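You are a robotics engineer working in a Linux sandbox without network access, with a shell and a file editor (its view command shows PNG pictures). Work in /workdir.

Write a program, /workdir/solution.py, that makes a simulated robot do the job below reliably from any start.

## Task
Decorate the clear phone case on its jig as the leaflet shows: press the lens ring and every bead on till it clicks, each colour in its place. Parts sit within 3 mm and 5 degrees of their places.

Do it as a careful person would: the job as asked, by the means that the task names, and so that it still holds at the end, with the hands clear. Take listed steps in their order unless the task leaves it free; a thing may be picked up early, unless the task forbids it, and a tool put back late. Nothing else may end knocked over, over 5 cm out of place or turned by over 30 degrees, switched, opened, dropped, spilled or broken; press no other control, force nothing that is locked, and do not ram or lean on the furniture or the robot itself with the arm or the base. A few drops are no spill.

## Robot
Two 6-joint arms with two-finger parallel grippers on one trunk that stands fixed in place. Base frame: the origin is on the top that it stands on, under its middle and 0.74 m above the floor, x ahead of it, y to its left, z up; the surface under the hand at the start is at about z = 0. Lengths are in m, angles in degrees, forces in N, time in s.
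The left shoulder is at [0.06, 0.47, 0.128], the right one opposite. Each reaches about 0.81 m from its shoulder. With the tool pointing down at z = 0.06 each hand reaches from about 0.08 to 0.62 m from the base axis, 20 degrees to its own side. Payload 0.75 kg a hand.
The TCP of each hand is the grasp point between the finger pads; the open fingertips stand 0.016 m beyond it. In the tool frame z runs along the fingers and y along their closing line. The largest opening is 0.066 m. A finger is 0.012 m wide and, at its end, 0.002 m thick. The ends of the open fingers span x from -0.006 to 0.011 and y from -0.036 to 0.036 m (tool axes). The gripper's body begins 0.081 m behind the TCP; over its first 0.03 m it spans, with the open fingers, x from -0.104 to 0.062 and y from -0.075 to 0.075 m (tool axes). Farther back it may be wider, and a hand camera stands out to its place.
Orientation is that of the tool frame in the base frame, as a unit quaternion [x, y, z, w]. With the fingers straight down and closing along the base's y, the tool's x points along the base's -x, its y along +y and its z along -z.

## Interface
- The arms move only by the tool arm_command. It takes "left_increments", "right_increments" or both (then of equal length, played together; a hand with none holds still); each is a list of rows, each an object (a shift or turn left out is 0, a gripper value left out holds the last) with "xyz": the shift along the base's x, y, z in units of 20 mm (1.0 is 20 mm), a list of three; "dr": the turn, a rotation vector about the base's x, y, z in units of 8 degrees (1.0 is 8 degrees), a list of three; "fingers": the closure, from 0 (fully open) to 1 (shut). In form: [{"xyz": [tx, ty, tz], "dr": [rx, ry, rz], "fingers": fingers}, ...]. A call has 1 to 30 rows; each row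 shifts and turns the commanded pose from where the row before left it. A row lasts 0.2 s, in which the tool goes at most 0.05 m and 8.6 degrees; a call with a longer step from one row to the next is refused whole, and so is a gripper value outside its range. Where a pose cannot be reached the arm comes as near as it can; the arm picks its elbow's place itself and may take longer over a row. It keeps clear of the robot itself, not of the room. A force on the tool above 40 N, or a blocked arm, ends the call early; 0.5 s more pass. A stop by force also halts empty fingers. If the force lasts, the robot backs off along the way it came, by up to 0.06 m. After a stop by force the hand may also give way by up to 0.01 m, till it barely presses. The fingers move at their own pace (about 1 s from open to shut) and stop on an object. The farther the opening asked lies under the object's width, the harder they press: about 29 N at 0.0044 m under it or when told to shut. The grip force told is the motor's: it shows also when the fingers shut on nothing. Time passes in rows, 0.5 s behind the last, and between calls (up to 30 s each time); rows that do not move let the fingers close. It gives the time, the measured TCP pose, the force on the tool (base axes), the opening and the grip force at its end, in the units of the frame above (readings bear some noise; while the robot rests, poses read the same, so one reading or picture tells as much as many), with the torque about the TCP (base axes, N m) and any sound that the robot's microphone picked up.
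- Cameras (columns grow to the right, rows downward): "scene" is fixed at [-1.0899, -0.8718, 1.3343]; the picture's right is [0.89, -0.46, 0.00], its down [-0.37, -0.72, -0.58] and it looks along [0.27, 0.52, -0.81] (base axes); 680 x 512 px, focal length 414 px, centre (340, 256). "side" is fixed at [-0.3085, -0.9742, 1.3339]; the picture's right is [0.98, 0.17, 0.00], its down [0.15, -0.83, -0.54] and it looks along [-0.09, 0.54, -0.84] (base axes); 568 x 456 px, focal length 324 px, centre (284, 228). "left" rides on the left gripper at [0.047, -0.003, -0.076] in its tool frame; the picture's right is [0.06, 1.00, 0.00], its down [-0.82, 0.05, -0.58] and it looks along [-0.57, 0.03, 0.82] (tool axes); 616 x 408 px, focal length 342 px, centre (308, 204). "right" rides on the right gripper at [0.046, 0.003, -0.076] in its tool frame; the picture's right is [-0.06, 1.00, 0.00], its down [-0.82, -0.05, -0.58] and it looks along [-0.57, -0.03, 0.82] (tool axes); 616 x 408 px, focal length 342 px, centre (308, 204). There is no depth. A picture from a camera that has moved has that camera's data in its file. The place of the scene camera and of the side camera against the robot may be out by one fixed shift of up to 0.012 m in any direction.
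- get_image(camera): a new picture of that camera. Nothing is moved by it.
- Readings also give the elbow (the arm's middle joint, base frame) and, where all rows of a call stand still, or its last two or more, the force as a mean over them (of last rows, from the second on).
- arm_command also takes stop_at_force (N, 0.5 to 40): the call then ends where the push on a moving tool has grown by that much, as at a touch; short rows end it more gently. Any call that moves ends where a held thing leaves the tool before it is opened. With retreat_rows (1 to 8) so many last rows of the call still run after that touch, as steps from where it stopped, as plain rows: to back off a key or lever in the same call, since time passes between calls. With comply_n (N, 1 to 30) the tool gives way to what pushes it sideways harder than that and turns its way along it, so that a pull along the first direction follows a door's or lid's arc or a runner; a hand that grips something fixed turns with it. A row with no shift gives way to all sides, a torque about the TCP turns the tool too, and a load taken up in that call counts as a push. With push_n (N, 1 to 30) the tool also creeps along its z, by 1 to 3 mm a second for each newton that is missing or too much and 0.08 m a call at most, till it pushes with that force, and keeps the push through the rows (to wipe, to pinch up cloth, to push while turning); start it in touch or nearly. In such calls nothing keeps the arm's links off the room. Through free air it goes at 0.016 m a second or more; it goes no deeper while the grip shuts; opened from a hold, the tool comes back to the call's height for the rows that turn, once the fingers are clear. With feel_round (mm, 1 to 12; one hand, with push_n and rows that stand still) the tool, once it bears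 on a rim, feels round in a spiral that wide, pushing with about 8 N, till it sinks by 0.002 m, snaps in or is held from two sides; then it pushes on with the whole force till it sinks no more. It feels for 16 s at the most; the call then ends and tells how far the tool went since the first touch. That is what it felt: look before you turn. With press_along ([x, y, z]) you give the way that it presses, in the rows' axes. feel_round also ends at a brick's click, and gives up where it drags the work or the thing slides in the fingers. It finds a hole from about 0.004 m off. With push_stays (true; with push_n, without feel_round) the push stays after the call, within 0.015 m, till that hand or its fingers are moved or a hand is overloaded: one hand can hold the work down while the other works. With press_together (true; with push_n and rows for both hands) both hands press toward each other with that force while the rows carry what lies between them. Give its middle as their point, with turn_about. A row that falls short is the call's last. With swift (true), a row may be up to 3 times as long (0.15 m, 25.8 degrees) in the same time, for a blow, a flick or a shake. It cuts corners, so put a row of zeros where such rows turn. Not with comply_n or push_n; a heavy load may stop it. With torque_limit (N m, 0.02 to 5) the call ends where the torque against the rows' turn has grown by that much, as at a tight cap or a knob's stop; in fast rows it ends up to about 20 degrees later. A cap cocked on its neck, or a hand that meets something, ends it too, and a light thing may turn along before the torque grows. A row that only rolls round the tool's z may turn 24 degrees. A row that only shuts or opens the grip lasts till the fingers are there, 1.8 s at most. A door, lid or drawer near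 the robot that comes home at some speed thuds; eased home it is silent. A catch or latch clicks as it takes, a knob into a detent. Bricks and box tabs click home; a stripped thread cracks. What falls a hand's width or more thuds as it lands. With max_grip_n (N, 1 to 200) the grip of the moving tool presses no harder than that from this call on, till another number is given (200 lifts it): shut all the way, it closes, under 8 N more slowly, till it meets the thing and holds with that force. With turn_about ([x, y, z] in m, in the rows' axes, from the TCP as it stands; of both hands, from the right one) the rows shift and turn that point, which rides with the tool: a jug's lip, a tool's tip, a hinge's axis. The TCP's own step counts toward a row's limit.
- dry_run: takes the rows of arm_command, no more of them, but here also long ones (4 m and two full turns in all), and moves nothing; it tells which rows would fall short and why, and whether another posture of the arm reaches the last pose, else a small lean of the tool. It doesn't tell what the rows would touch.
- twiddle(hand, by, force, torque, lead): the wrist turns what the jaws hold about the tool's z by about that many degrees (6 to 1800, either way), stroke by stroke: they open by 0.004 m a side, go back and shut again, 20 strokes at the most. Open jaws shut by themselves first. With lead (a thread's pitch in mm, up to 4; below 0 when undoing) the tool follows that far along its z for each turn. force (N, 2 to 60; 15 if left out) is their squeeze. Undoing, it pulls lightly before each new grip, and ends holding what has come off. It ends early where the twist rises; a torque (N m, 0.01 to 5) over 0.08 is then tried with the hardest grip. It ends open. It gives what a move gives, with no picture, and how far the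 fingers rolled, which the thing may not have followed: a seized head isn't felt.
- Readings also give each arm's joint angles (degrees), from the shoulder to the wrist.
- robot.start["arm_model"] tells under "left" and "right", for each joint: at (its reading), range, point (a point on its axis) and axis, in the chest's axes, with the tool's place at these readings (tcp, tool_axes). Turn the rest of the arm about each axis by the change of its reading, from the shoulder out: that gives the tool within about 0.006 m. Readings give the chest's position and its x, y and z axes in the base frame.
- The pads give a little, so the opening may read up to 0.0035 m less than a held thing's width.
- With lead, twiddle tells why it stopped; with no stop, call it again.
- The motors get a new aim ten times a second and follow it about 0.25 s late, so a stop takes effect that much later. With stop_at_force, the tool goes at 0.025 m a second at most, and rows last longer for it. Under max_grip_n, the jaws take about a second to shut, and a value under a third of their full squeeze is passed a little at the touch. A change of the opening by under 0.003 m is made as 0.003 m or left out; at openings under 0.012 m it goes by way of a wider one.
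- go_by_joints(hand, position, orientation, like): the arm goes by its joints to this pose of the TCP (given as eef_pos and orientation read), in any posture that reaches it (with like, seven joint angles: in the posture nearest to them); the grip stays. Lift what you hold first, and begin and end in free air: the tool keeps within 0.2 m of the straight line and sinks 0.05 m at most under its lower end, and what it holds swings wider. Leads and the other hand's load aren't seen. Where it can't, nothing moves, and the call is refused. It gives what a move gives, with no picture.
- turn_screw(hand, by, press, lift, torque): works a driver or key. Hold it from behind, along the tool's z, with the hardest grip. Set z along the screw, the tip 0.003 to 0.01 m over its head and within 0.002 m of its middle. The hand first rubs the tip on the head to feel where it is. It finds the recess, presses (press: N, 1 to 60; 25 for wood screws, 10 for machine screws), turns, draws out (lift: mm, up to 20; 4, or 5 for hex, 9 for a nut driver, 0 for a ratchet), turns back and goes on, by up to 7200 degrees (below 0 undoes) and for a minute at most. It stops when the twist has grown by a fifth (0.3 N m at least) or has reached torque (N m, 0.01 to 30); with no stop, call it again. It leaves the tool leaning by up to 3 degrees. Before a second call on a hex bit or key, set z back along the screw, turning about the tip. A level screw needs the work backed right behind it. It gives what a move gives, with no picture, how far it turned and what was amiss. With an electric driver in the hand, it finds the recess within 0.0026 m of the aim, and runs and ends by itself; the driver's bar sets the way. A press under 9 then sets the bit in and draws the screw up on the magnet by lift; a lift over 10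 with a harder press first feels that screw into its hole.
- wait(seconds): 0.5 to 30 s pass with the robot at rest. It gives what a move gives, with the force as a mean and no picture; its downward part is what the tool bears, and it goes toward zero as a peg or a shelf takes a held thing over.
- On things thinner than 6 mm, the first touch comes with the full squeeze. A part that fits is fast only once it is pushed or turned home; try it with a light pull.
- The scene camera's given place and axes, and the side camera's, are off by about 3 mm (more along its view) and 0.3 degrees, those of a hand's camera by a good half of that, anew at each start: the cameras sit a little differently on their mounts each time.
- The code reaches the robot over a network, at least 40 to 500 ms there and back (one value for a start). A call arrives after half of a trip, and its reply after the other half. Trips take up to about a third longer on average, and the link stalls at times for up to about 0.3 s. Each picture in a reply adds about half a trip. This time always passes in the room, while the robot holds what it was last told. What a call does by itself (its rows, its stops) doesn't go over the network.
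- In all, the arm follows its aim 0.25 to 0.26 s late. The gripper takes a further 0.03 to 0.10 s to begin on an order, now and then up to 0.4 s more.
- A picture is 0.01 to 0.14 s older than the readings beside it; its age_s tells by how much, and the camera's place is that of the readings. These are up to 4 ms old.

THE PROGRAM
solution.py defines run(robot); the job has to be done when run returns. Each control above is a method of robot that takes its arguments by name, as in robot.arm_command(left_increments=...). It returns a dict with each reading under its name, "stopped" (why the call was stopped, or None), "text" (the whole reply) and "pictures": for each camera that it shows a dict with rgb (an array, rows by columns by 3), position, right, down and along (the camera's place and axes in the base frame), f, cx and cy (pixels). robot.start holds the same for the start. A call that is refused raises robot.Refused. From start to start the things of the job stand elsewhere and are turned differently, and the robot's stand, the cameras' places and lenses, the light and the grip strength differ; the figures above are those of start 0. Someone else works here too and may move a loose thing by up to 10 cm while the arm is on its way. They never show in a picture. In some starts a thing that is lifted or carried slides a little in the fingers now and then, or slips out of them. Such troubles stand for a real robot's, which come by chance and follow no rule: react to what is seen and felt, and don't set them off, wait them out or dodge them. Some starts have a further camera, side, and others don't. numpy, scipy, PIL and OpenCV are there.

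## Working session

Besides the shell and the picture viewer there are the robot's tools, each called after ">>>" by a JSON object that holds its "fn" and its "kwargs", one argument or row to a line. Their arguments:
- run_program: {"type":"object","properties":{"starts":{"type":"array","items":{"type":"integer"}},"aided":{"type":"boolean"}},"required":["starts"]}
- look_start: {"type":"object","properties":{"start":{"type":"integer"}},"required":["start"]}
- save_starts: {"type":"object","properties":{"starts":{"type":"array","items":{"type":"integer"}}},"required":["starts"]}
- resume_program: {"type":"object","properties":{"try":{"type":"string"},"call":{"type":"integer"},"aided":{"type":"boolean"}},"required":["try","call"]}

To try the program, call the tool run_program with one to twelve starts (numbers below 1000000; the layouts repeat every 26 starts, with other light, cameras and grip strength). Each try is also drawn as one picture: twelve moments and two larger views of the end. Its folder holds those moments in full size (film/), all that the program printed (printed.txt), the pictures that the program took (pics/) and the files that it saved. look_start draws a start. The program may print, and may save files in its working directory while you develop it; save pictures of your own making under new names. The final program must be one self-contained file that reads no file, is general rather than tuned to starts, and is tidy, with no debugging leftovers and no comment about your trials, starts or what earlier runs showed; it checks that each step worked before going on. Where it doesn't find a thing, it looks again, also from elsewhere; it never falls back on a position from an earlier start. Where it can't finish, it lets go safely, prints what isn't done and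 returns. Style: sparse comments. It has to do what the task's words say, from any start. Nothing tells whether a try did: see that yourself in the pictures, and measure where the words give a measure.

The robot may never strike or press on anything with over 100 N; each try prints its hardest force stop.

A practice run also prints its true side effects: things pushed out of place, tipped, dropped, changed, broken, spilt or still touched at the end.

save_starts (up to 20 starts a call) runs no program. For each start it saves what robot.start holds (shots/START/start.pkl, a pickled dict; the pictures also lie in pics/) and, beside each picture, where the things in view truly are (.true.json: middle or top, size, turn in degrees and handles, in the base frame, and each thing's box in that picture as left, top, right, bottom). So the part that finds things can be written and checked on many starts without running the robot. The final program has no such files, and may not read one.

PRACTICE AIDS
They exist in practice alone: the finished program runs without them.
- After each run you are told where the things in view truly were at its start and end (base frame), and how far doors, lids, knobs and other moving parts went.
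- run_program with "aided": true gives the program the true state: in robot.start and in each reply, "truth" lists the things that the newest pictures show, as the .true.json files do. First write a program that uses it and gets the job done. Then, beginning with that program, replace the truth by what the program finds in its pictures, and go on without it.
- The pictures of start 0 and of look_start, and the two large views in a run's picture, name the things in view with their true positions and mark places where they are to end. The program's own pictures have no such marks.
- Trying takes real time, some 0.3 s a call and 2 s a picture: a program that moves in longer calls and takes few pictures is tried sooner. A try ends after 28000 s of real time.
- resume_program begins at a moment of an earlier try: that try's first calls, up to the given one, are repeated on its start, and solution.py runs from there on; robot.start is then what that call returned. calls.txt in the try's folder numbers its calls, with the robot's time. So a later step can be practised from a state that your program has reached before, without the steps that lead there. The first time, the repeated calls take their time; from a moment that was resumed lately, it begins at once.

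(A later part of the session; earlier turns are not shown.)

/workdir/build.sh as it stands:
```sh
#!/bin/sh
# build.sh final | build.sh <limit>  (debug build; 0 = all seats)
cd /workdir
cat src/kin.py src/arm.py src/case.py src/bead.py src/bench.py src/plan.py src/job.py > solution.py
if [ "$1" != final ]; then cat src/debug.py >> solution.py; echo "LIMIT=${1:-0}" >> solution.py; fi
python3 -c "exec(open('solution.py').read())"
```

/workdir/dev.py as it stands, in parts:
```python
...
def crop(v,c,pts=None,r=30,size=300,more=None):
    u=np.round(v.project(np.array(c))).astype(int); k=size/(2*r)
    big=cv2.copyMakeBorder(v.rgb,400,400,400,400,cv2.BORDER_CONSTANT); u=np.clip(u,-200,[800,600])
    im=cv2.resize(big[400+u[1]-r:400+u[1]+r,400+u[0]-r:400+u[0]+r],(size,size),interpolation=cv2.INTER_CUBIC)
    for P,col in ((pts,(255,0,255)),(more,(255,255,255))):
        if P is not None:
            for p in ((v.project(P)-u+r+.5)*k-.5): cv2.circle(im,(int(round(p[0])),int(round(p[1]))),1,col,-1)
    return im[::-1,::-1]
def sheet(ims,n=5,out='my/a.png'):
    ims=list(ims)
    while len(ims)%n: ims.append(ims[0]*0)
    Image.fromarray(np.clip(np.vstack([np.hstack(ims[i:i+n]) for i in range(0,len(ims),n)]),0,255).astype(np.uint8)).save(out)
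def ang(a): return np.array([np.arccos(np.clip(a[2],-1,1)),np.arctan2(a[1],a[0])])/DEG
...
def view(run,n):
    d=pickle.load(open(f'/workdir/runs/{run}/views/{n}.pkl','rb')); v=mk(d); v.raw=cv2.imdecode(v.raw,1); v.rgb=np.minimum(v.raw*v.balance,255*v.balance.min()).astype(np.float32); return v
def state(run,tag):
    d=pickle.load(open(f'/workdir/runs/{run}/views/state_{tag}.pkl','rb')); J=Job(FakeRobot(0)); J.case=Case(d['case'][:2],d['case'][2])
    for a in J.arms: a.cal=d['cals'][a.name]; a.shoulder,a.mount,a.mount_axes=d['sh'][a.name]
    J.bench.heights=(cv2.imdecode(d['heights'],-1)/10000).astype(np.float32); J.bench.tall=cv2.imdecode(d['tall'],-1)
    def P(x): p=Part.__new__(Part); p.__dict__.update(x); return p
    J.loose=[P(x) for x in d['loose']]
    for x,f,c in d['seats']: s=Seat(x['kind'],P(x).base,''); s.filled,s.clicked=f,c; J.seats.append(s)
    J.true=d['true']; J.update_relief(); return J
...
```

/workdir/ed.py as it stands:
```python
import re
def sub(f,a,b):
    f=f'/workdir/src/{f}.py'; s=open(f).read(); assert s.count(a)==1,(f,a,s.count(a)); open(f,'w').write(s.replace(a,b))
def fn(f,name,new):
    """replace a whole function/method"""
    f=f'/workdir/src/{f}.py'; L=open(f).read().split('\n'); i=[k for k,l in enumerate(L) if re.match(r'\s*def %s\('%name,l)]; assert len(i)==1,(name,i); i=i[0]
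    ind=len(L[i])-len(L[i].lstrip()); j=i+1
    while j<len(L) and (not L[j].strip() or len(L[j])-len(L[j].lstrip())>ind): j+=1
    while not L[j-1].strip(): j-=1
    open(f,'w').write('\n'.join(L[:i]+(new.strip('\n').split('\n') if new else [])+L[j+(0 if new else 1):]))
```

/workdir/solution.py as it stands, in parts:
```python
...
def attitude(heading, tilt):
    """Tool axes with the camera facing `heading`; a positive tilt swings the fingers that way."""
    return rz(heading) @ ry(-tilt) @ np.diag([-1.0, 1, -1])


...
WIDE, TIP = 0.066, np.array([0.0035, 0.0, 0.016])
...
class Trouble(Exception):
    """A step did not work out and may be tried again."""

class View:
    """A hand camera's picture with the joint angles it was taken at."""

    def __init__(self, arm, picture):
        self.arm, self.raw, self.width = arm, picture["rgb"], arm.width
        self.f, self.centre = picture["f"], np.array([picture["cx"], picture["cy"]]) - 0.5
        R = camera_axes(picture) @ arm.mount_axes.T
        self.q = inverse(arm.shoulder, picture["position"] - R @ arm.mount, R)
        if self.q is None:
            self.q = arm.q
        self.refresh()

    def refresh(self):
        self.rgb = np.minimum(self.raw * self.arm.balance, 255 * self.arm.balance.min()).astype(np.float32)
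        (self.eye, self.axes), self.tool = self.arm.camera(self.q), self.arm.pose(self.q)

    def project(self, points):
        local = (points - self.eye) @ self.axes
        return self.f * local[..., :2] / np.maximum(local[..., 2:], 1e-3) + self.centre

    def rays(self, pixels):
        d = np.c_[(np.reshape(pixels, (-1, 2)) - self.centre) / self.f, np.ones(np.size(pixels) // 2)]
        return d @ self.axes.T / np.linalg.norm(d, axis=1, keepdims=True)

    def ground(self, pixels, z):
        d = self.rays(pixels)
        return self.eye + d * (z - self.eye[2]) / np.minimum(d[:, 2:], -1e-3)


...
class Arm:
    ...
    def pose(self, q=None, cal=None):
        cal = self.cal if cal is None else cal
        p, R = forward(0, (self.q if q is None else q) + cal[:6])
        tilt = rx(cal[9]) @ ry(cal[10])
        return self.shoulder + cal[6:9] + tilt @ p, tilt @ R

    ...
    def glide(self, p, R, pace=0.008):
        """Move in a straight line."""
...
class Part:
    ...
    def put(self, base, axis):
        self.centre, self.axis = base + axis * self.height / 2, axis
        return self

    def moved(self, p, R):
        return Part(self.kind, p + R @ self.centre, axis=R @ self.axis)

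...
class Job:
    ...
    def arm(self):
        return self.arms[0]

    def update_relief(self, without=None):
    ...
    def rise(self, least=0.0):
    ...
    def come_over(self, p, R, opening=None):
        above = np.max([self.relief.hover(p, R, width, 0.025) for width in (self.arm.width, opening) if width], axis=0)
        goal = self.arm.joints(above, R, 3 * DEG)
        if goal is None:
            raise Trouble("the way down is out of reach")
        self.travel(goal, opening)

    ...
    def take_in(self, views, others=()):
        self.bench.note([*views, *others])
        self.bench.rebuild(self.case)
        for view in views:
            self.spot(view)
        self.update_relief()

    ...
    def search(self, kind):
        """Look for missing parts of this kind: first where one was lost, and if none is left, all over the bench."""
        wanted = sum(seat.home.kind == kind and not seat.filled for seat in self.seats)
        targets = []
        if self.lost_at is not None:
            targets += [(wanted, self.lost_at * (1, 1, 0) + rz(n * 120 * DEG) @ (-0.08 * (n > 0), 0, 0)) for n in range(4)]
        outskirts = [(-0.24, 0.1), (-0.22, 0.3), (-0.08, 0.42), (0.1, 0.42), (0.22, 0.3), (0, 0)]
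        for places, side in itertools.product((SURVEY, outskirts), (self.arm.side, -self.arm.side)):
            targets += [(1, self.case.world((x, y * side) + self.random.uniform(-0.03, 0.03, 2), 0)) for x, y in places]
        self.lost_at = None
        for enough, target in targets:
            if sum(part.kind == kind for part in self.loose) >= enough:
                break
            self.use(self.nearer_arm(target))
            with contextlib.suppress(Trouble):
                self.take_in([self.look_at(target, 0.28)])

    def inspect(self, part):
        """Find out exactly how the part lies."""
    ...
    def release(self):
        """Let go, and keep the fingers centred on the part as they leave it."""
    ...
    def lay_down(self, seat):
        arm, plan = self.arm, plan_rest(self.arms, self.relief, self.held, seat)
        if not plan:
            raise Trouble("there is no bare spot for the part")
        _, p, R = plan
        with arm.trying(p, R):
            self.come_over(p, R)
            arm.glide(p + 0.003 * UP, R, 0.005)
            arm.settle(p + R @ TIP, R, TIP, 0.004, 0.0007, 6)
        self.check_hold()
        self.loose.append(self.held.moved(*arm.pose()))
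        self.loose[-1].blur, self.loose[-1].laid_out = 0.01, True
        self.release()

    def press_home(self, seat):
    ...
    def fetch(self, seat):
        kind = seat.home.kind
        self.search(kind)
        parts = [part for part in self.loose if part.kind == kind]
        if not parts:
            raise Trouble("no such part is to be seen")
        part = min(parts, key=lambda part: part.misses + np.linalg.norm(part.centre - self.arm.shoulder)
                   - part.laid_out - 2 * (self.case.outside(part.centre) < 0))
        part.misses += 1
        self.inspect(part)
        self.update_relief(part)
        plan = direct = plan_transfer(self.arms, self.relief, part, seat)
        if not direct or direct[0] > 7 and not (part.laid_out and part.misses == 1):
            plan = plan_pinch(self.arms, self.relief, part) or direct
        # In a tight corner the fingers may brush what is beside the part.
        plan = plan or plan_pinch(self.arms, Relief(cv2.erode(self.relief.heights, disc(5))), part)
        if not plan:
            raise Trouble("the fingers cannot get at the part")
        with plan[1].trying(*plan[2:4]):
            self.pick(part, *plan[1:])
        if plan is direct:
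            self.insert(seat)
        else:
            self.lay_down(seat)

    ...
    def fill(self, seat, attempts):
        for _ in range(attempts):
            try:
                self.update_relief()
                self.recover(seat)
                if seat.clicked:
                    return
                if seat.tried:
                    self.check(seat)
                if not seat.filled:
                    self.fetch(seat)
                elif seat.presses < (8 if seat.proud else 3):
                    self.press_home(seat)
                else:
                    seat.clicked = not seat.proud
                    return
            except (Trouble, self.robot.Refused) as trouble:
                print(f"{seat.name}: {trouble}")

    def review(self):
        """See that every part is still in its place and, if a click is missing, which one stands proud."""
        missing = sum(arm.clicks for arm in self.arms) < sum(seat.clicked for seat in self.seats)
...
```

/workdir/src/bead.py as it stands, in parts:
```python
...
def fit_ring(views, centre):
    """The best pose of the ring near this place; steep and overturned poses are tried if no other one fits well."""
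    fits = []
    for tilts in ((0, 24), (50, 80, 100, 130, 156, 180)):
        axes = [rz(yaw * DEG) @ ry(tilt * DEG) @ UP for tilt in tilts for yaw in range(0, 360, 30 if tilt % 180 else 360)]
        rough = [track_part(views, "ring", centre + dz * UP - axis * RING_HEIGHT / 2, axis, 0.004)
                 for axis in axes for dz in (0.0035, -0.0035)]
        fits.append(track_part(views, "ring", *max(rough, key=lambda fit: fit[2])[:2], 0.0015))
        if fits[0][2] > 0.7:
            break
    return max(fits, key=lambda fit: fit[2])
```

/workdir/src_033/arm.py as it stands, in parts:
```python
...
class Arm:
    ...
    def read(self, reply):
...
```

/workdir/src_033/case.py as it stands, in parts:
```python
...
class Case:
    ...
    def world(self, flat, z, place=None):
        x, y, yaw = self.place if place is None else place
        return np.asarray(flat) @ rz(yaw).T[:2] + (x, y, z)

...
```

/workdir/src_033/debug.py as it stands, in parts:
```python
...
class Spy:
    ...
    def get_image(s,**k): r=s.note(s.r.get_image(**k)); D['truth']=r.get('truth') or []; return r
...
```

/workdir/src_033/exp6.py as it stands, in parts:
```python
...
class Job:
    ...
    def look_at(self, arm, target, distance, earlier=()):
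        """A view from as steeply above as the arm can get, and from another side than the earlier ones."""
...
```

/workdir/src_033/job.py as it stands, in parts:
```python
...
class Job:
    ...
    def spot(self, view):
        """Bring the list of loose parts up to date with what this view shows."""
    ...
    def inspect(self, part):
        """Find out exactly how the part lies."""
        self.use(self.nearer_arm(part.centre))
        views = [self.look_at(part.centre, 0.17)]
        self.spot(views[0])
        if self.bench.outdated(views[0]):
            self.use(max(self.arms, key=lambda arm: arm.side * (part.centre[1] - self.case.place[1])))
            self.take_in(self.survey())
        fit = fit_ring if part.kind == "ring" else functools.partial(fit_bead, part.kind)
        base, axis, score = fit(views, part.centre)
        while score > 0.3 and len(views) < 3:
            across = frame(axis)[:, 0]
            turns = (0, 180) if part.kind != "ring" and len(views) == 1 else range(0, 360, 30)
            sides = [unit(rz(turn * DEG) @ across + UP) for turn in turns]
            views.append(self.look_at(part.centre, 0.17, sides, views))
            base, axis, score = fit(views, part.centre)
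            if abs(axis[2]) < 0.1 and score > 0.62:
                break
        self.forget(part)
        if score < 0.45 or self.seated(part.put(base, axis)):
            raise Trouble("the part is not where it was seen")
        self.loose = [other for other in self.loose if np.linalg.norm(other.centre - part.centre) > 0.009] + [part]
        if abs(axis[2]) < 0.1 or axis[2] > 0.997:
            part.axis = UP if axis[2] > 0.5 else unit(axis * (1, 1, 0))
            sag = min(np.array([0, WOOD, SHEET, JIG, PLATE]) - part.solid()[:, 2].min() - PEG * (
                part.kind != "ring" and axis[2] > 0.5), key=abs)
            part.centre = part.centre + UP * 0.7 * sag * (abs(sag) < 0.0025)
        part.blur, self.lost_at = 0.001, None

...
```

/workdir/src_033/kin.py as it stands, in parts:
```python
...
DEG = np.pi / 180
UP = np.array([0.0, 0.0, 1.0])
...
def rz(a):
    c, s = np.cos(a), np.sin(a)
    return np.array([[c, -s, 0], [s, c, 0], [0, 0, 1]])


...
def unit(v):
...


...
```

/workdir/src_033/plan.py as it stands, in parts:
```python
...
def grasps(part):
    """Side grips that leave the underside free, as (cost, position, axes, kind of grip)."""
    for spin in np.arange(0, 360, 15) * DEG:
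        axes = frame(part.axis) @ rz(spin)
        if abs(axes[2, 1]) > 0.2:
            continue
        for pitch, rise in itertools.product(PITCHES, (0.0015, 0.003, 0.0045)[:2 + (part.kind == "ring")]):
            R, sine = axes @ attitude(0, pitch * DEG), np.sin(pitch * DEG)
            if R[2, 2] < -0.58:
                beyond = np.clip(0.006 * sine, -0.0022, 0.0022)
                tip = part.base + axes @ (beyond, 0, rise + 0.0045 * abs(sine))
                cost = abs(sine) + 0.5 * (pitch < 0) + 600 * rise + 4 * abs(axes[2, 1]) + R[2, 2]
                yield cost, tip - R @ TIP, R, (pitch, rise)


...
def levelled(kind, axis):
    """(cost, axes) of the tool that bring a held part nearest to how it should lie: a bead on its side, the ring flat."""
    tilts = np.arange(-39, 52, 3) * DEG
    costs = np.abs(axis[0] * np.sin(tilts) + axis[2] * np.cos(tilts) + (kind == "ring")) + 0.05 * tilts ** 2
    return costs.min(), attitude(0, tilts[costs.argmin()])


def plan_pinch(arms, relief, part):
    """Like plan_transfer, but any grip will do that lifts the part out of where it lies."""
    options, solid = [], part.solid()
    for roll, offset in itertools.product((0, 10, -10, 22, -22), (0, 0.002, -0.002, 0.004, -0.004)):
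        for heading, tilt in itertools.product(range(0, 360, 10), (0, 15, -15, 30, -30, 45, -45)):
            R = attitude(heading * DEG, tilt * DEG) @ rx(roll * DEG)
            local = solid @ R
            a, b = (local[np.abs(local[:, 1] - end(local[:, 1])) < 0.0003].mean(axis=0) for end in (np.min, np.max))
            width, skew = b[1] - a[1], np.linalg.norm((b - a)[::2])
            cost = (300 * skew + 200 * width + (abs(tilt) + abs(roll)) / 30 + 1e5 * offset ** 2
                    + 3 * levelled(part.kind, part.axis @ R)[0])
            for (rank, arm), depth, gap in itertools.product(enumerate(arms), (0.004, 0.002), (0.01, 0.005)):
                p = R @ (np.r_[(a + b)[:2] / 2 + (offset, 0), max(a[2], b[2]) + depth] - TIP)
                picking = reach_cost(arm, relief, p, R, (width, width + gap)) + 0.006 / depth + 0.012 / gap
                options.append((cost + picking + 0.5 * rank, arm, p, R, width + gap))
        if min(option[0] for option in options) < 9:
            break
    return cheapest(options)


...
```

```bash
cd /workdir && python3 - <<'E'
from ed import *
sub('job','''        views = [self.look_at(part.centre, 0.17)]
        self.spot(views[0])
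        if self.bench''','''        on_edge = part.kind == "ring" and abs(part.axis[2]) < 0.5
        views = [self.look_at(part.centre, 0.17, [unit(UP + on_edge * part.axis)])]
        self.spot(views[0])
        if self.bench''')
sub('job','''            sides = [unit(rz(turn * DEG) @ across + UP) for turn in turns]
''','''            sides = [unit(rz(turn * DEG) @ across + UP) for turn in turns]
            sides = [side for side in sides if part.kind != "ring" or abs(side @ axis) > 0.5]
''')
sub('plan','''            if R[2, 2] < -0.58:
''','''            if R[2, 2] < -0.58 and (pitch < 40 or part.kind != "ring"):
''')
sub('plan','''    costs = np.abs(axis[0] * np.sin(tilts) + axis[2] * np.cos(tilts) + (kind == "ring")) + 0.05 * tilts ** 2
''','''    misses = np.abs(axis[0] * np.sin(tilts) + axis[2] * np.cos(tilts) + (kind == "ring"))
    costs = misses + 3 * np.maximum(misses - 1, 0) + 0.05 * tilts ** 2
''')
sub('plan','''            cost = (300 * skew''','''            if width < 1.9 * part.radius:
                continue
            cost = (300 * skew''')
E
cat > t_ring2.py <<'E'
exec(open('dev.py').read())
import re
for d in sorted(glob.glob('runs/0[23]*_start*/log.txt')):
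    run=d.split('/')[1]; L=open(d).read().split('\n'); ring=False
    for l in L:
        if '==' in l: ring='lens ring' in l
        if ring and ' inspect ' in l and 'TROUBLE' not in l and 'tilt' in l:
            ns=[int(x) for x in re.findall(r' v(\d+):',l)]
            try: J=state(run,ns[-1]); vs=[view(run,n) for n in ns]
            except Exception as e: continue
            c=J.loose[-1].centre+np.array([.002,-.002,.001]); o=[]
            for k in range(1,len(vs)+1):
                b,a,s=fit_ring(vs[:k],c); o.append('%.2f/%.0f'%(s,ang(a)[0]))
            tt=int(l.split('tilt')[-1])
            print(run,' '.join(o),'true',tt,'e%.1f'%(np.linalg.norm(b-J.loose[-1].base)*1000),'BAD' if abs(ang(a)[0]-tt)>3 else '',end=' | ')
E
python3 t_ring2.py
```

```text
022_start12 0.98/3 0.89/0 0.82/0 true 0 e0.1  | 022_start3 0.97/3 0.89/0 0.88/0 true 0 e0.1  | 022_start5 0.93/3 0.80/0 0.84/0 true 0 e0.5  | 022_start6 0.97/3 0.90/1 0.91/0 true 0 e0.2  | 023_start10 0.97/20 0.75/19 0.76/19 true 20 e0.0  | 023_start11 0.97/6 0.83/0 0.77/0 true 0 e0.1  | 023_start13 0.98/4 0.96/0 0.95/0 true 0 e0.3  | 023_start14 0.97/16 0.89/16 0.88/15 true 16 e0.0  | 023_start15 0.96/3 0.93/1 0.88/0 true 0 e0.2  | 023_start16 0.97/19 0.88/19 0.79/19 true 20 e0.0  | 023_start8 0.95/19 0.91/17 0.91/17 true 17 e0.0  | 023_start9 0.97/3 0.84/1 0.79/0 true 0 e0.1  | 029_start15 0.97/3 0.84/0 0.77/0 true 0 e0.2  | 029_start17 0.96/4 0.82/1 0.83/1 true 0 e0.3  | 029_start18 0.97/5 0.91/1 0.76/0 true 0 e0.1  | 029_start19 0.98/3 0.75/0 0.78/0 true 0 e0.1  | 029_start20 0.97/6 0.84/2 0.81/0 true 0 e0.1  | 029_start8 0.96/18 0.88/17 0.87/17 true 17 e0.0  | 030_start1009 0.97/5 0.93/0 0.89/0 true 0 e0.0  | 030_start2024 0.98/5 0.72/0 0.78/0 true 0 e0.9  | 030_start3039 0.96/3 0.95/1 0.93/0 true 0 e0.2  |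 030_start4054 0.96/2 0.82/0 0.81/0 true 0 e0.5  | 030_start5017 0.96/18 0.88/18 0.88/18 true 18 e0.0  | 030_start6006 0.97/3 0.80/0 0.83/0 true 0 e0.0  | 030_start7021 0.96/22 0.79/21 0.83/22 true 23 e0.0  | 030_start8010 0.97/19 0.95/19 0.81/19 true 20 e0.0  | 032_start10 0.97/21 0.91/19 0.84/19 true 20 e0.0  | 032_start10 0.97/37 0.82/37 0.79/37 true 37 e0.0  | 032_start10 0.95/37 0.92/36 0.73/36 true 37 e0.0  | 032_start13 0.97/5 0.95/0 0.87/0 true 0 e0.1  | 032_start13 0.96/36 0.77/36 0.77/36 true 36 e0.0  | 032_start3 0.97/4 0.96/0 0.89/0 true 0 e0.1  | 032_start3 0.95/51 0.69/51 0.63/51 true 51 e0.4  | 032_start3 0.91/17 0.85/16 0.81/16 true 17 e0.0  | 032_start4 0.96/20 0.94/19 0.83/20 true 19 e0.0  | 032_start4 0.95/50 0.91/50 0.93/50 true 50 e0.0  | 032_start4 0.99/38 0.88/37 0.61/38 true 38 e0.0  | 032_start5 0.92/4 0.80/0 0.73/0 true 0 e0.2  | 032_start5 0.91/8 0.89/1 0.87/1 true 0 e0.2  | 032_start7 0.98/27 0.78/26 0.75/27 true 27 e0.0  | 
```

```bash
cd /workdir && ./build.sh 1
```

```text
(no output)
```

>>> {"fn": "resume_program", "kwargs": {
  "try": "032_start7",
  "call": 80,
  "aided": true
}}

```text
start 7: the program crashed; ended at 142 s after 0 calls; force stops 0; side effects: none; picture: runs/034_start7/film.png
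truly, at the start (base frame, m): lens ring middle [0.431, -0.206, 0.012], turned 61.0 degrees; green bead middle [0.373, -0.349, 0.007], turned 134.0 degrees; green bead middle [0.387, 0.132, 0.015], turned -48.0 degrees; red bead middle [0.341, 0.049, 0.008], turned 0.0 degrees; green bead middle [0.352, 0.201, 0.019], turned -90.0 degrees; yellow bead middle [0.305, -0.147, 0.019], turned -90.0 degrees; red bead middle [0.421, 0.111, 0.015], turned 79.0 degrees; green bead middle [0.402, 0.17, 0.015], turned 29.0 degrees; bead phone case middle [0.328, -0.02, 0.029], turned -90.0 degrees; left bead board middle [0.33, 0.153, 0.007], turned -90.0 degrees; case jig middle [0.328, -0.02, 0.015], turned -90.0 degrees; right bead board middle [0.328, -0.195, 0.007], turned -90.0 degrees; bead case leaflet middle [0.591, 0.07, 0.133], turned -86.0 degrees
truly, at the end (base frame, m): lens ring middle [0.434, -0.119, 0.009], turned -42.0 degrees; purple bead middle [0.216, -0.264, 0.007], turned 75.0 degrees; yellow bead middle [0.294, -0.091, 0.007], turned 79.0 degrees; green bead middle [0.229, -0.178, 0.015], turned 55.0 degrees; blue bead middle [0.201, -0.105, 0.007], turned 163.0 degrees; green bead middle [0.387, 0.132, 0.015], turned -48.0 degrees; red bead middle [0.341, 0.049, 0.008], turned 0.0 degrees; green bead middle [0.352, 0.201, 0.019], turned -90.0 degrees; yellow bead middle [0.305, -0.147, 0.019], turned -90.0 degrees; red bead middle [0.421, 0.111, 0.015], turned 79.0 degrees; green bead middle [0.402, 0.17, 0.015], turned 29.0 degrees; bead phone case middle [0.328, -0.02, 0.029], turned -90.0 degrees; case jig middle [0.328, -0.02, 0.015], turned -90.0 degrees; denim shorts middle [0.297, 0.564, 0.033], its own corners (two of the hem, then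 the upper outer ends) [[0.287, 0.518, 0.001], [0.417, 0.527, 0.001], [0.415, 0.632, 0.006], [0.267, 0.657, 0.002]], the middle of its top edge [0.373, 0.584, 0.001], 18% lying open; bead case leaflet middle [0.591, 0.07, 0.133], turned -86.0 degrees; left bead board middle [0.33, 0.153, 0.007], turned -90.0 degrees
Traceback (most recent call last):
  File "solution.py", line 1609, in run
    log('END',''.join('+' if s.clicked else '-' for s in D['job'].seats),sum(a.clicks for a in D['job'].arms))
                                                         ^^^^^^^^^^^^^^
AttributeError: 'NoneType' object has no attribute 'seats'
```

```bash
cd /workdir && tail -5 runs/034_start7/log.txt; cat > src/resume.py <<'E'

_run2=run
def run(robot):
    st=dict(robot.start); st['pictures']={n:robot.get_image(camera=n)['pictures'][n] for n in ('left','right')}
    r=robot.wait(seconds=1)
    for k,v in r.items():
        if k!='pictures': st[k]=v
    robot.start=st
    _run2(robot)
E
./build.sh 1 && cat src/resume.py >> solution.py
```

```text
  File "solution.py", line 148, in __init__
    picture = start["pictures"][name]
              ~~~~~~~~~~~~~~~~~^^^^^^
KeyError: 'left'
```

>>> {"fn": "resume_program", "kwargs": {
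  "try": "032_start7",
  "call": 80,
  "aided": true
}}

```text
start 7: the program ran to its end; ended at 3130 s after 1545 calls; force stops 0; side effects: none; picture: runs/035_start7/film.png
truly, at the start (base frame, m): lens ring middle [0.431, -0.206, 0.012], turned 61.0 degrees; green bead middle [0.373, -0.349, 0.007], turned 134.0 degrees; green bead middle [0.387, 0.132, 0.015], turned -48.0 degrees; red bead middle [0.341, 0.049, 0.008], turned 0.0 degrees; green bead middle [0.352, 0.201, 0.019], turned -90.0 degrees; yellow bead middle [0.305, -0.147, 0.019], turned -90.0 degrees; red bead middle [0.421, 0.111, 0.015], turned 79.0 degrees; green bead middle [0.402, 0.17, 0.015], turned 29.0 degrees; bead phone case middle [0.328, -0.02, 0.029], turned -90.0 degrees; left bead board middle [0.33, 0.153, 0.007], turned -90.0 degrees; case jig middle [0.328, -0.02, 0.015], turned -90.0 degrees; right bead board middle [0.328, -0.195, 0.007], turned -90.0 degrees; bead case leaflet middle [0.591, 0.07, 0.133], turned -86.0 degrees
truly, at the end (base frame, m): lens ring middle [0.132, -0.149, 0.017], turned 91.0 degrees; green bead middle [0.387, 0.132, 0.015], turned -48.0 degrees; red bead middle [0.421, 0.111, 0.015], turned 79.0 degrees; green bead middle [0.402, 0.17, 0.015], turned 29.0 degrees; denim shorts middle [0.297, 0.564, 0.033], its own corners (two of the hem, then the upper outer ends) [[0.287, 0.518, 0.001], [0.417, 0.527, 0.001], [0.415, 0.632, 0.006], [0.267, 0.657, 0.002]], the middle of its top edge [0.373, 0.584, 0.001], 18% lying open; yellow backdrop cloth middle [0.332, -0.657, 0.027], its own corners [[0.269, -0.553, 0.001], [0.334, -0.614, 0.001], [0.393, -0.711, 0.029], [0.372, -0.604, 0.017]], 18% lying open; right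 bead board middle [0.327, -0.195, 0.007], turned -90.0 degrees; cloth tray middle [0.138, -0.47, -0.125], turned -90.0 degrees; left bead board middle [0.33, 0.153, 0.007], turned -90.0 degrees
the lens ring: the part is not where it was seen
the lens ring: no such part is to be seen
the lens ring: no such part is to be seen
the lens ring: no such part is to be seen
the lens ring: no such part is to be seen
the lens ring: no such part is to be seen
the lens ring: no such part is to be seen
the lens ring: no such part is to be seen
the lens ring: no such part is to be seen
the lens ring: no such part is to be seen
the lens ring: no such part is to be seen
the lens ring: no such part is to be seen
the lens ring: no such part is to be seen
the lens ring: no such part is to be seen
the lens ring: no such part is to be seen
the lens ring: no such part is to be seen
the lens ring: no such part is to be seen
the lens ring: no such part is to be seen
the lens ring: no such part is to be seen
the lens ring: no such part is to be seen
the lens ring: no such part is to be seen
the lens ring: no such part is to be seen
the lens ring: no such part is to be seen
the lens ring: no such part is to be seen
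the lens ring: no such part is to be seen
the lens ring: no such part is to be seen
the lens ring: no such part is to be seen
the lens ring: no such part is to be seen
Not done: the whole job
```

```bash
cd /workdir && cut -c1-190 runs/035_start7/log.txt | head -70
```

```text
  21  177   28 cal right [0.2 0.2 0.3 0.2 0.1 0.2 0.2 0.2 0.1] [-0.   0.9 -0.2 -3.3  0.4  0.7] [-0. -0. -0.]
  52  225   64 cal left [0.2 0.2 0.1 0.2 0.1 0.1 0.2 0.1 0.2] [-1.5 -0.5  0.2  1.8 -0.5 -1.5] [15.5 -4.1 -0.6]
  64  239   79 prepared rpygrgybygrgyyrg gr[ -98 -159   14] bl[-127  -85    6] re[-130  114    6] ye[ -23 -127   20] ye[-29 -58  26] pu[-110 -244    6] re[ 93 130  14] ri[106 -98   4] gr[  4
  64  239   79 == the lens ring
  71  262   99  inspect right [105.9 -99.3   9. ] [ 162.8 -146.8]  v32:0.95/162 v33:0.90/163 v34:0.85/163 err [-0.1 -0.3  0. ] tilt 163
  71  262  105  PINCH 15.6
  71  262  105  pick right att [-150.  -30.] 44 cost None [  45.   23.  106.  -16.   22. -150.]
  76  283  118    settle 0 [-0.9  0.6  1.1] 0.2
  79  286  120    settle 3 [ 0.8  0.6 -0.5] 0.3
  81  289  124   held [ 6.1 -0.   8.1] [132.8  -0. ] w 0.0327 v35 0.90 [-0.2  0.2 -0. ]
  84  299  136    settle 1 [-0.4 -0.3 -0.7] 0.2
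  84  299  136    release
  85  300  137    settle 0 [ 0.8  0.7 -1.7] 0.5
  87  302  138    settle 2 [-0.2 -0.6 -2.5] 0.4
  88  304  139  laid [-193.7 -127.1   17.4] [ 81.7 180. ]
  96  326  157  inspect right [-219.4 -127.1    4.1] [179.7   9.7]  v36:0.77/7 v37:0.95/180 v38:0.86/180 err [-0.4 -0.1 -0.9] tilt 180
  96  326  167  PINCH 16.1
  96  326  167  pick right att [ 60. -45.] 44 cost None [74. 36. 90. 14. 97. 10.]
 101  346  178    settle 1 [-0.6  0.8 -0.3] 0.2
 102  347  178    settle 1 [-0.2  0.6  0.7] 0.3
 104  351  182   held [2.6 0.  9.3] [134.8   0. ] w 0.0327 v39 0.83 [ 0.1 -0.4 -0.1]
 108  360  192    settle 2 [-0.8 -0.5  0.1] 0.2
 108  360  192    release
 109  362  194    settle 0 [ 0.3  0.3 -1.3] 0.1
 110  362  194    settle 1 [ 0.2 -0.2 -1.3] 0.2
 111  364  195  laid [-194.1 -127.3   18.2] [ 83.7 180. ]
 118  382  212    TROUBLE inspect the part is not where it was seen  v40:0.52/95 v41:0.32/95 v42:0.27/96 v42 0.27 [-0.  -0.2  0.1]
 178  506  315  search v43-70 []
 178  506  315    TROUBLE fetch no such part is to be seen  v40:0.52/95 v41:0.32/95 v42:0.27/96 v70 0.27 [-0.  -0.2  0.1]
 230  602  393  search v71-94 []
 230  602  393    TROUBLE fetch no such part is to be seen  v40:0.52/95 v41:0.32/95 v42:0.27/96 v94 0.27 [-0.  -0.2  0.1]
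 282  703  474  search v95-118 []
 282  703  474    TROUBLE fetch no such part is to be seen  v40:0.52/95 v41:0.32/95 v42:0.27/96 v118 0.27 [-0.  -0.2  0.1]
 333  798  549  search v119-142 []
 333  798  549    TROUBLE fetch no such part is to be seen  v40:0.52/95 v41:0.32/95 v42:0.27/96 v142 0.27 [-0.  -0.2  0.1]
 385  901  625  search v143-166 []
 385  901  625    TROUBLE fetch no such part is to be seen  v40:0.52/95 v41:0.32/95 v42:0.27/96 v166 0.27 [-0.  -0.2  0.1]
 436 1001  700  search v167-190 []
 436 1001  700    TROUBLE fetch no such part is to be seen  v40:0.52/95 v41:0.32/95 v42:0.27/96 v190 0.27 [-0.  -0.2  0.1]
 488 1097  774  search v191-214 []
 488 1097  774    TROUBLE fetch no such part is to be seen  v40:0.52/95 v41:0.32/95 v42:0.27/96 v214 0.27 [-0.  -0.2  0.1]
 496 1105  781   sits the lens ring False v218 0.08 [ 0.2  1.5 -1. ] 2
 496 1105  781 == the lens ring
 548 1212  865  search v219-242 []
 548 1212  865    TROUBLE fetch no such part is to be seen  v40:0.52/95 v41:0.32/95 v42:0.27/96 v242 0.08 [ 0.2  1.5 -1. ]
 600 1316  947  search v243-266 []
 600 1316  947    TROUBLE fetch no such part is to be seen  v40:0.52/95 v41:0.32/95 v42:0.27/96 v266 0.08 [ 0.2  1.5 -1. ]
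 651 1413 1025  search v267-290 []
 651 1413 1025    TROUBLE fetch no such part is to be seen  v40:0.52/95 v41:0.32/95 v42:0.27/96 v290 0.08 [ 0.2  1.5 -1. ]
 702 1510 1104  search v291-314 []
 702 1510 1104    TROUBLE fetch no such part is to be seen  v40:0.52/95 v41:0.32/95 v42:0.27/96 v314 0.08 [ 0.2  1.5 -1. ]
 755 1622 1190  search v315-338 []
 755 1622 1190    TROUBLE fetch no such part is to be seen  v40:0.52/95 v41:0.32/95 v42:0.27/96 v338 0.08 [ 0.2  1.5 -1. ]
 806 1718 1270  search v339-362 []
 806 1718 1270    TROUBLE fetch no such part is to be seen  v40:0.52/95 v41:0.32/95 v42:0.27/96 v362 0.08 [ 0.2  1.5 -1. ]
 857 1810 1346  search v363-386 []
 857 1810 1346    TROUBLE fetch no such part is to be seen  v40:0.52/95 v41:0.32/95 v42:0.27/96 v386 0.08 [ 0.2  1.5 -1. ]
 909 1912 1429  search v387-410 []
 909 1912 1429    TROUBLE fetch no such part is to be seen  v40:0.52/95 v41:0.32/95 v42:0.27/96 v410 0.08 [ 0.2  1.5 -1. ]
 960 2009 1507  search v411-434 []
 960 2009 1507    TROUBLE fetch no such part is to be seen  v40:0.52/95 v41:0.32/95 v42:0.27/96 v434 0.08 [ 0.2  1.5 -1. ]
1011 2104 1580  search v435-458 []
1011 2104 1580    TROUBLE fetch no such part is to be seen  v40:0.52/95 v41:0.32/95 v42:0.27/96 v458 0.08 [ 0.2  1.5 -1. ]
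1019 2112 1585   sits the lens ring False v462 0.08 [1.  1.1 1.1] 1
1019 2112 1585 == the lens ring
1071 2217 1662  search v463-486 []
1071 2217 1662    TROUBLE fetch no such part is to be seen  v40:0.52/95 v41:0.32/95 v42:0.27/96 v486 0.08 [1.  1.1 1.1]
1122 2314 1738  search v487-510 []
1122 2314 1738    TROUBLE fetch no such part is to be seen  v40:0.52/95 v41:0.32/95 v42:0.27/96 v510 0.08 [1.  1.1 1.1]
1173 2414 1817  search v511-534 []
```

```bash
cd /workdir && cat > t.py <<'E'
exec(open('dev.py').read())
run='035_start7'; J=state(run,0); ims=[]
for n in (36,37,40,41,42,43,44,45,46):
    v=view(run,n); t=[t for t in v.truth if t['name']=='lens ring']
    if not t: continue
    t=t[0]; c=J.case.world(np.array(t['centre'][:2])-J.true[:2],t['centre'][2]); print(n,t['centre'],t['tilt'],ang(unit(v.eye-c)))
    ims.append(cv2.putText(np.ascontiguousarray(crop(v,c,r=60,size=250)),str(n),(5,20),0,.7,(255,0,255),2))
sheet(ims,5)
E
python3 t.py
```

```text
36 [0.109, -0.147, 0.005] 180 [ 24.85 178.05]
37 [0.109, -0.147, 0.005] 180 [ 34.67 -91.16]
40 [0.132, -0.149, 0.017] 90 [ 34.12 178.64]
41 [0.132, -0.149, 0.017] 90 [ 49.83 -28.64]
42 [0.132, -0.149, 0.017] 90 [50.1  30.36]
43 [0.132, -0.149, 0.017] 90 [ 1.55 45.57]
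44 [0.132, -0.149, 0.017] 90 [ 17.02 -56.56]
45 [0.132, -0.149, 0.017] 90 [17.63 57.95]
46 [0.132, -0.149, 0.017] 90 [ 16.46 178.45]
```

View /workdir/my/a.png

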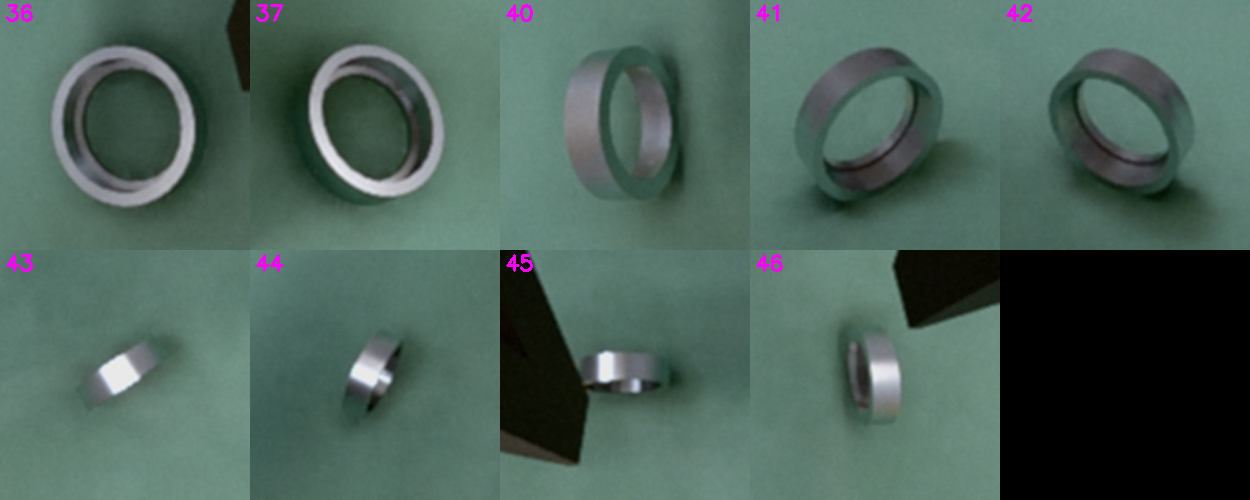

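```bash
cd /workdir && python3 - <<'E'
from ed import *
sub('job','''        on_edge = part.kind == "ring" and abs(part.axis[2]) < 0.5
        views = [self.look_at(part.centre, 0.17, [unit(UP + on_edge * part.axis)])]
''','''        views = [self.look_at(part.centre, 0.17)]
''')
sub('bead','(50, 80, 100, 130, 156, 180)','(52, 128, 156, 180)')
sub('job','''        self.loose.append(self.held.moved(*arm.pose()))
        self.loose[-1].blur, self.loose[-1].laid_out = 0.01, True
        self.release()
''','''        part = self.held.moved(*arm.pose())
        part.blur, part.laid_out = 0.01, True
        self.loose.append(part)
        self.release()
        if part.kind == "ring" and part.axis[2] < 0.5:
            self.tip_over(part)

    def tip_over(self, ring):
        """Push the ring off its edge so that its top comes to lie upward."""
        way, foot = unit(ring.axis * (1, 1, 0)), ring.centre * (1, 1, 0)
        R = attitude(np.arctan2(*(foot - self.arm.shoulder)[1::-1]), 0)
        p = foot + 1.6 * ring.radius * UP - R @ TIP
        self.update_relief()
        self.come_over(p + 0.025 * way, R, 0.004)
        self.arm.glide(p + 0.025 * way, R)
        self.arm.glide(p - 0.012 * way, R, 0.003)
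        ring.put(foot - 1.3 * ring.radius * way, UP)
        self.rise(0.03)
''')
sub('job','''        kind = seat.home.kind
        self.search(kind)
        parts = [part for part in self.loose if part.kind == kind]
        if not parts:
            raise Trouble("no such part is to be seen")
''','''        parts = self.search(seat.home.kind) or self.search(seat.home.kind)
        if not parts:
            raise Missing("no such part is to be seen")
''')
sub('job','''        """Look for missing parts of this kind: first where one was lost, and if none is left, all over the bench."""''',
'''        """The loose parts of this kind, after a look where one was lost and, if none is left, all over the bench."""''')
sub('job','''                self.take_in([self.look_at(target, 0.28)])
''','''                self.take_in([self.look_at(target, 0.28)])
        return [part for part in self.loose if part.kind == kind]
''')
sub('job','''                print(f"{seat.name}: {trouble}")
''','''                print(f"{seat.name}: {trouble}")
                if isinstance(trouble, Missing):
                    return
''')
sub('arm','''class View:''','''class Missing(Trouble):
    """A part is nowhere on the bench."""


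class View:''')
E
./build.sh 1 && cat src/resume.py >> solution.py
```

```text
(no output)
```

>>> {"fn": "resume_program", "kwargs": {
  "try": "032_start7",
  "call": 80,
  "aided": true
}}

```text
start 7: the program ran to its end; ended at 486 s after 173 calls; force stops 0; side effects: none; picture: runs/036_start7/film.png
truly, at the start (base frame, m): lens ring middle [0.431, -0.206, 0.012], turned 61.0 degrees; green bead middle [0.373, -0.349, 0.007], turned 134.0 degrees; green bead middle [0.387, 0.132, 0.015], turned -48.0 degrees; red bead middle [0.341, 0.049, 0.008], turned 0.0 degrees; green bead middle [0.352, 0.201, 0.019], turned -90.0 degrees; yellow bead middle [0.305, -0.147, 0.019], turned -90.0 degrees; red bead middle [0.421, 0.111, 0.015], turned 79.0 degrees; green bead middle [0.402, 0.17, 0.015], turned 29.0 degrees; bead phone case middle [0.328, -0.02, 0.029], turned -90.0 degrees; left bead board middle [0.33, 0.153, 0.007], turned -90.0 degrees; case jig middle [0.328, -0.02, 0.015], turned -90.0 degrees; right bead board middle [0.328, -0.195, 0.007], turned -90.0 degrees; bead case leaflet middle [0.591, 0.07, 0.133], turned -86.0 degrees
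truly, at the end (base frame, m): lens ring middle [0.385, -0.001, 0.036], turned 66.0 degrees; red bead middle [0.197, 0.095, 0.007], turned -3.0 degrees; yellow bead middle [0.235, 0.146, 0.015], turned -99.0 degrees; yellow bead middle [0.209, 0.187, 0.007], turned 47.0 degrees; green bead middle [0.387, 0.132, 0.015], turned -48.0 degrees; red bead middle [0.341, 0.049, 0.008], turned 0.0 degrees; green bead middle [0.352, 0.201, 0.019], turned -90.0 degrees; yellow bead middle [0.22, 0.233, 0.007], turned 37.0 degrees; red bead middle [0.421, 0.111, 0.015], turned 79.0 degrees; green bead middle [0.402, 0.17, 0.015], turned 29.0 degrees; denim shorts middle [0.297, 0.564, 0.033], its own corners (two of the hem, then the upper outer ends) [[0.287, 0.518, 0.001], [0.417, 0.527, 0.001], [0.415, 0.632, 0.006], [0.267, 0.657, 0.002]], the middle of its top edge [0.373, 0.584, 0.001], 18% lying open; yellow backdrop cloth middle [0.332, -0.657, 0.027], its own corners [[0.269, -0.553, 0.001], [0.334, -0.614, 0.001], [0.393, -0.711, 0.029], [0.372, -0.604, 0.017]], 18% lying open; right bead board middle [0.327, -0.195, 0.007], turned -90.0 degrees; cloth tray middle [0.138, -0.47, -0.125], turned -90.0 degrees; left bead board middle [0.33, 0.153, 0.007], turned -90.0 degrees
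the lens ring: the part is not where it was seen
the lens ring: the part has moved
Not done: the whole job
```

>>> {"fn": "resume_program", "kwargs": {
  "try": "032_start13",
  "call": 107,
  "aided": true
}}

```text
start 13: the program ran to its end; ended at 454 s after 147 calls; force stops 0; side effects: none; picture: runs/037_start13/film.png
truly, at the start (base frame, m): lens ring middle [0.426, -0.171, 0.013], turned -38.0 degrees; purple bead middle [0.23, -0.163, 0.015], turned -135.0 degrees; yellow bead middle [0.382, -0.125, 0.015], turned -84.0 degrees; green bead middle [0.38, -0.307, 0.007], turned 39.0 degrees; green bead middle [0.438, -0.234, 0.007], turned -41.0 degrees; blue bead middle [0.27, -0.089, 0.007], turned 115.0 degrees; green bead middle [0.382, 0.163, 0.015], turned -41.0 degrees; red bead middle [0.403, 0.115, 0.015], turned -163.0 degrees; green bead middle [0.436, 0.161, 0.007], turned -179.0 degrees; yellow bead middle [0.221, -0.11, 0.007], turned -32.0 degrees; yellow bead middle [0.413, 0.195, 0.015], turned 64.0 degrees; green bead middle [0.438, 0.118, 0.007], turned -18.0 degrees; bead phone case middle [0.328, -0.02, 0.029], turned -90.0 degrees; right bead board middle [0.328, -0.195, 0.007], turned -90.0 degrees; left bead board middle [0.328, 0.155, 0.007], turned -90.0 degrees; case jig middle [0.328, -0.02, 0.015], turned -90.0 degrees
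truly, at the end (base frame, m): lens ring middle [0.386, -0.001, 0.036], turned -122.0 degrees; purple bead middle [0.23, -0.163, 0.015], turned -135.0 degrees; yellow bead middle [0.382, -0.125, 0.015], turned -84.0 degrees; green bead middle [0.38, -0.307, 0.007], turned 39.0 degrees; red bead middle [0.197, 0.134, 0.007], turned -39.0 degrees; green bead middle [0.438, -0.234, 0.007], turned -41.0 degrees; yellow bead middle [0.169, 0.074, 0.007], turned -132.0 degrees; blue bead middle [0.27, -0.089, 0.007], turned 115.0 degrees; yellow bead middle [0.191, 0.192, 0.007], turned -67.0 degrees; green bead middle [0.382, 0.163, 0.015], turned -41.0 degrees; red bead middle [0.403, 0.115, 0.015], turned -163.0 degrees; green bead middle [0.436, 0.161, 0.007], turned -179.0 degrees; yellow bead middle [0.221, -0.11, 0.007], turned -32.0 degrees; yellow bead middle [0.413, 0.195, 0.015], turned 64.0 degrees; red bead middle [0.267, 0.288, 0.007], turned 54.0 degrees; green bead middle [0.438, 0.118, 0.007], turned -18.0 degrees
Not done: the whole job
```

```bash
cd /workdir && for f in runs/03[67]_start*/log.txt; do echo $f; grep -v settle $f | cut -c1-170 | tail -n +4 | head -40; done
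```

```text
runs/036_start7/log.txt
  64  239   84 == the lens ring
  71  259  100  inspect right [105.8 -99.2   9.2] [ 162.7 -146.9]  v32:0.96/162 v33:0.88/163 v34:0.89/163 err [-0.2 -0.2  0.2] tilt 163
  71  259  105  PINCH 15.5
  71  259  105  pick right att [-150.  -30.] 44 cost None [  45.   23.  106.  -16.   22. -150.]
  83  291  128   held [7.1 0.  8.2] [132.9  -0. ] w 0.0327 v35 0.93 [-0.3  0.3 -0. ]
  86  301  140    release
  94  319  153  laid [-170.3 -125.9    4.5] [0. 0.]
  96  322  156    TROUBLE inspect the part is not where it was seen  v36:0.00/0 v36 0.00 [0. 0. 0.]
  98  324  159  search v37-37 [[-217, -126, 4]]
 104  336  170  inspect right [-219.  -125.6    3.9] [179.3 -50. ]  v38:0.95/5 v39:0.51/12 v40:0.63/179 err [ 0.  -0.6 -1.1] tilt 180
 104  336  179  PINCH 16.2
 104  336  179  pick right att [ 60. -45.] 44 cost None [74. 36. 90. 14. 97. 10.]
 107  351  189    TROUBLE pick the part has moved  v38:0.95/5 v39:0.51/12 v40:0.63/179 v41 0.00 [0. 0. 0.]
 109  353  191  search v42-42 [[-236, -58, 4]]
 115  365  202  inspect right [-237.9  -58.6    3.7] [179.5 -16. ]  v43:0.91/6 v44:0.79/179 v45:0.77/179 err [ 0.1 -0.6 -1.3] tilt 180
 115  365  210  PINCH 16.4
 115  365  210  pick right att [-60. -45.] 44 cost None [ 67.  12. 136.  92.  34.  48.]
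 125  393  228   held [2.1 0.  8.6] [134.5  -0. ] w 0.033 v46 0.65 [ 0.1 -0.2 -0.2]
 129  404  240    release
 137  422  253  laid [-170.9 -126.1    4.5] [0. 0.]
 143  431  261  inspect right [-172.3 -130.9    4.4] [0. 0.]  v47:0.97/2 v48:0.96/0 v49:0.90/0 err [-0.3  0.1 -0.6] tilt 0
 143  431  262  pick right att [-60.  24.] 45 cost 2.8 [ 81.  19. 109. -12.  70. 148.]
 152  450  277   held [ 6.9  0.  18.3] [23.9  0. ] w 0.0327 v50 0.97 [-0.  -0.2  0.1]
 154  455  283   grip v51 [ 7.1 -0.  18.4] [23.5 -0.8] [0.73, 0.73, 0.71, 0.19, 0.19] att [-15.1  23.6] err [-0.5 -0.4  0.1] tilt 0
 158  463  294    wiggle 0.0012 [0.5 0.3 1.5] 0.0327
 160  468  303    ! None ['heard: snap']
 162  471  309    press 13 hand F24 click drift [-0.6 -0.4 -2.7] [57.4 19.4 29.8] 0.0333
 162  471  309    release
 169  480  318   sits the lens ring True v53 0.96 [ 0.1 -0.5  0.5] 1
 170  486  322 END + 1
runs/037_start13/log.txt
  64  280  198 == the lens ring
  71  302  214  inspect right [103.6 -41.6  14.8] [ 132.7 -179.9]  v32:0.71/56 v33:0.52/128 v34:0.78/133 err [-0.4 -0.6 -0.2] tilt 134
  71  302  217  PINCH 14.2
  71  302  217  pick right att [180.  -0.] 44 cost None [  48.   46.   56.   -0.   78. -133.]
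  82  328  235   held [4.6 0.  9.7] [133.   0.] w 0.0327 v35 0.93 [0.3 0.2 0. ]
  87  339  248    release
  97  360  261  laid [-166.9 -119.1    4.5] [0. 0.]
 103  370  270  inspect right [-174.5 -113.4    4.4] [0. 0.]  v36:0.93/7 v37:0.91/0 v38:0.87/0 err [-0.5  0.6 -0.6] tilt 0
 103  370  270  pick right att [-60.  24.] 45 cost 2.8 [ 83.  23. 104. -15.  73. 149.]
 113  390  284   held [ 7.5  0.  17.7] [24.3  0. ] w 0.033 v39 0.95 [ 0.5 -0.4  0.2]
 115  394  290   grip v40 [ 7.4 -0.  17.7] [24.3 -0.6] [0.76, 0.77, 0.76, 0.17, 0.12] att [-15.   23.8] err [-0.  -0.4  0.3] tilt 1
 119  403  301    wiggle 0.0012 [ 0.4  0.2 -0.4] 0.033
 124  412  319    press 17 hand F19 NO drift [-0.5 -1.1 -0.4] [57.4 18.6 30.2] 0.0333
 124  412  319    release
 131  424  329   sits the lens ring True v42 0.89 [ 0.4 -0.3  1.3] 1
 136  438  340    ! None ['heard: snap']
 138  440  343    press 12 tips F22 click drift [-0.  -0.3 -1.2] [57.  19.  39.9] 0.0281
 143  448  348   sits the lens ring True v44 0.97 [ 0.9 -0.5  0.5] 1
 144  454  352 END + 1
```

```bash
cd /workdir && cat summ.py && ./build.sh 0
```

```text
import sys,glob,re
for d in sorted(glob.glob(f'/workdir/runs/{sys.argv[1]}*')):
    L=open(d+'/log.txt').read().split('\n'); c=lambda k:sum(k in l for l in L)
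    print('#',d.split('/')[-1],L[-2][:70],'| pinch',c('PINCH'),'picks',c(' pick '),'wiggles',c('wiggle'),'presses',c('   press'))
    seen={}
    for l in L:
        if 'TROUBLE' in l or 'Error' in l or ('!' in l and "None ['heard: snap']" not in l) or 'False' in l or ' search' in l:
            k=re.sub(r'[\d.\- ]+','',l[15:])[:40]; seen[k]=seen.get(k,0)+1
            if seen[k]<=2: print(re.sub(' +',' ',l)[:int(sys.argv[2]) if len(sys.argv)>2 else 150])
    more={k:n for k,n in seen.items() if n>2}
    if more: print('   ',more)
```

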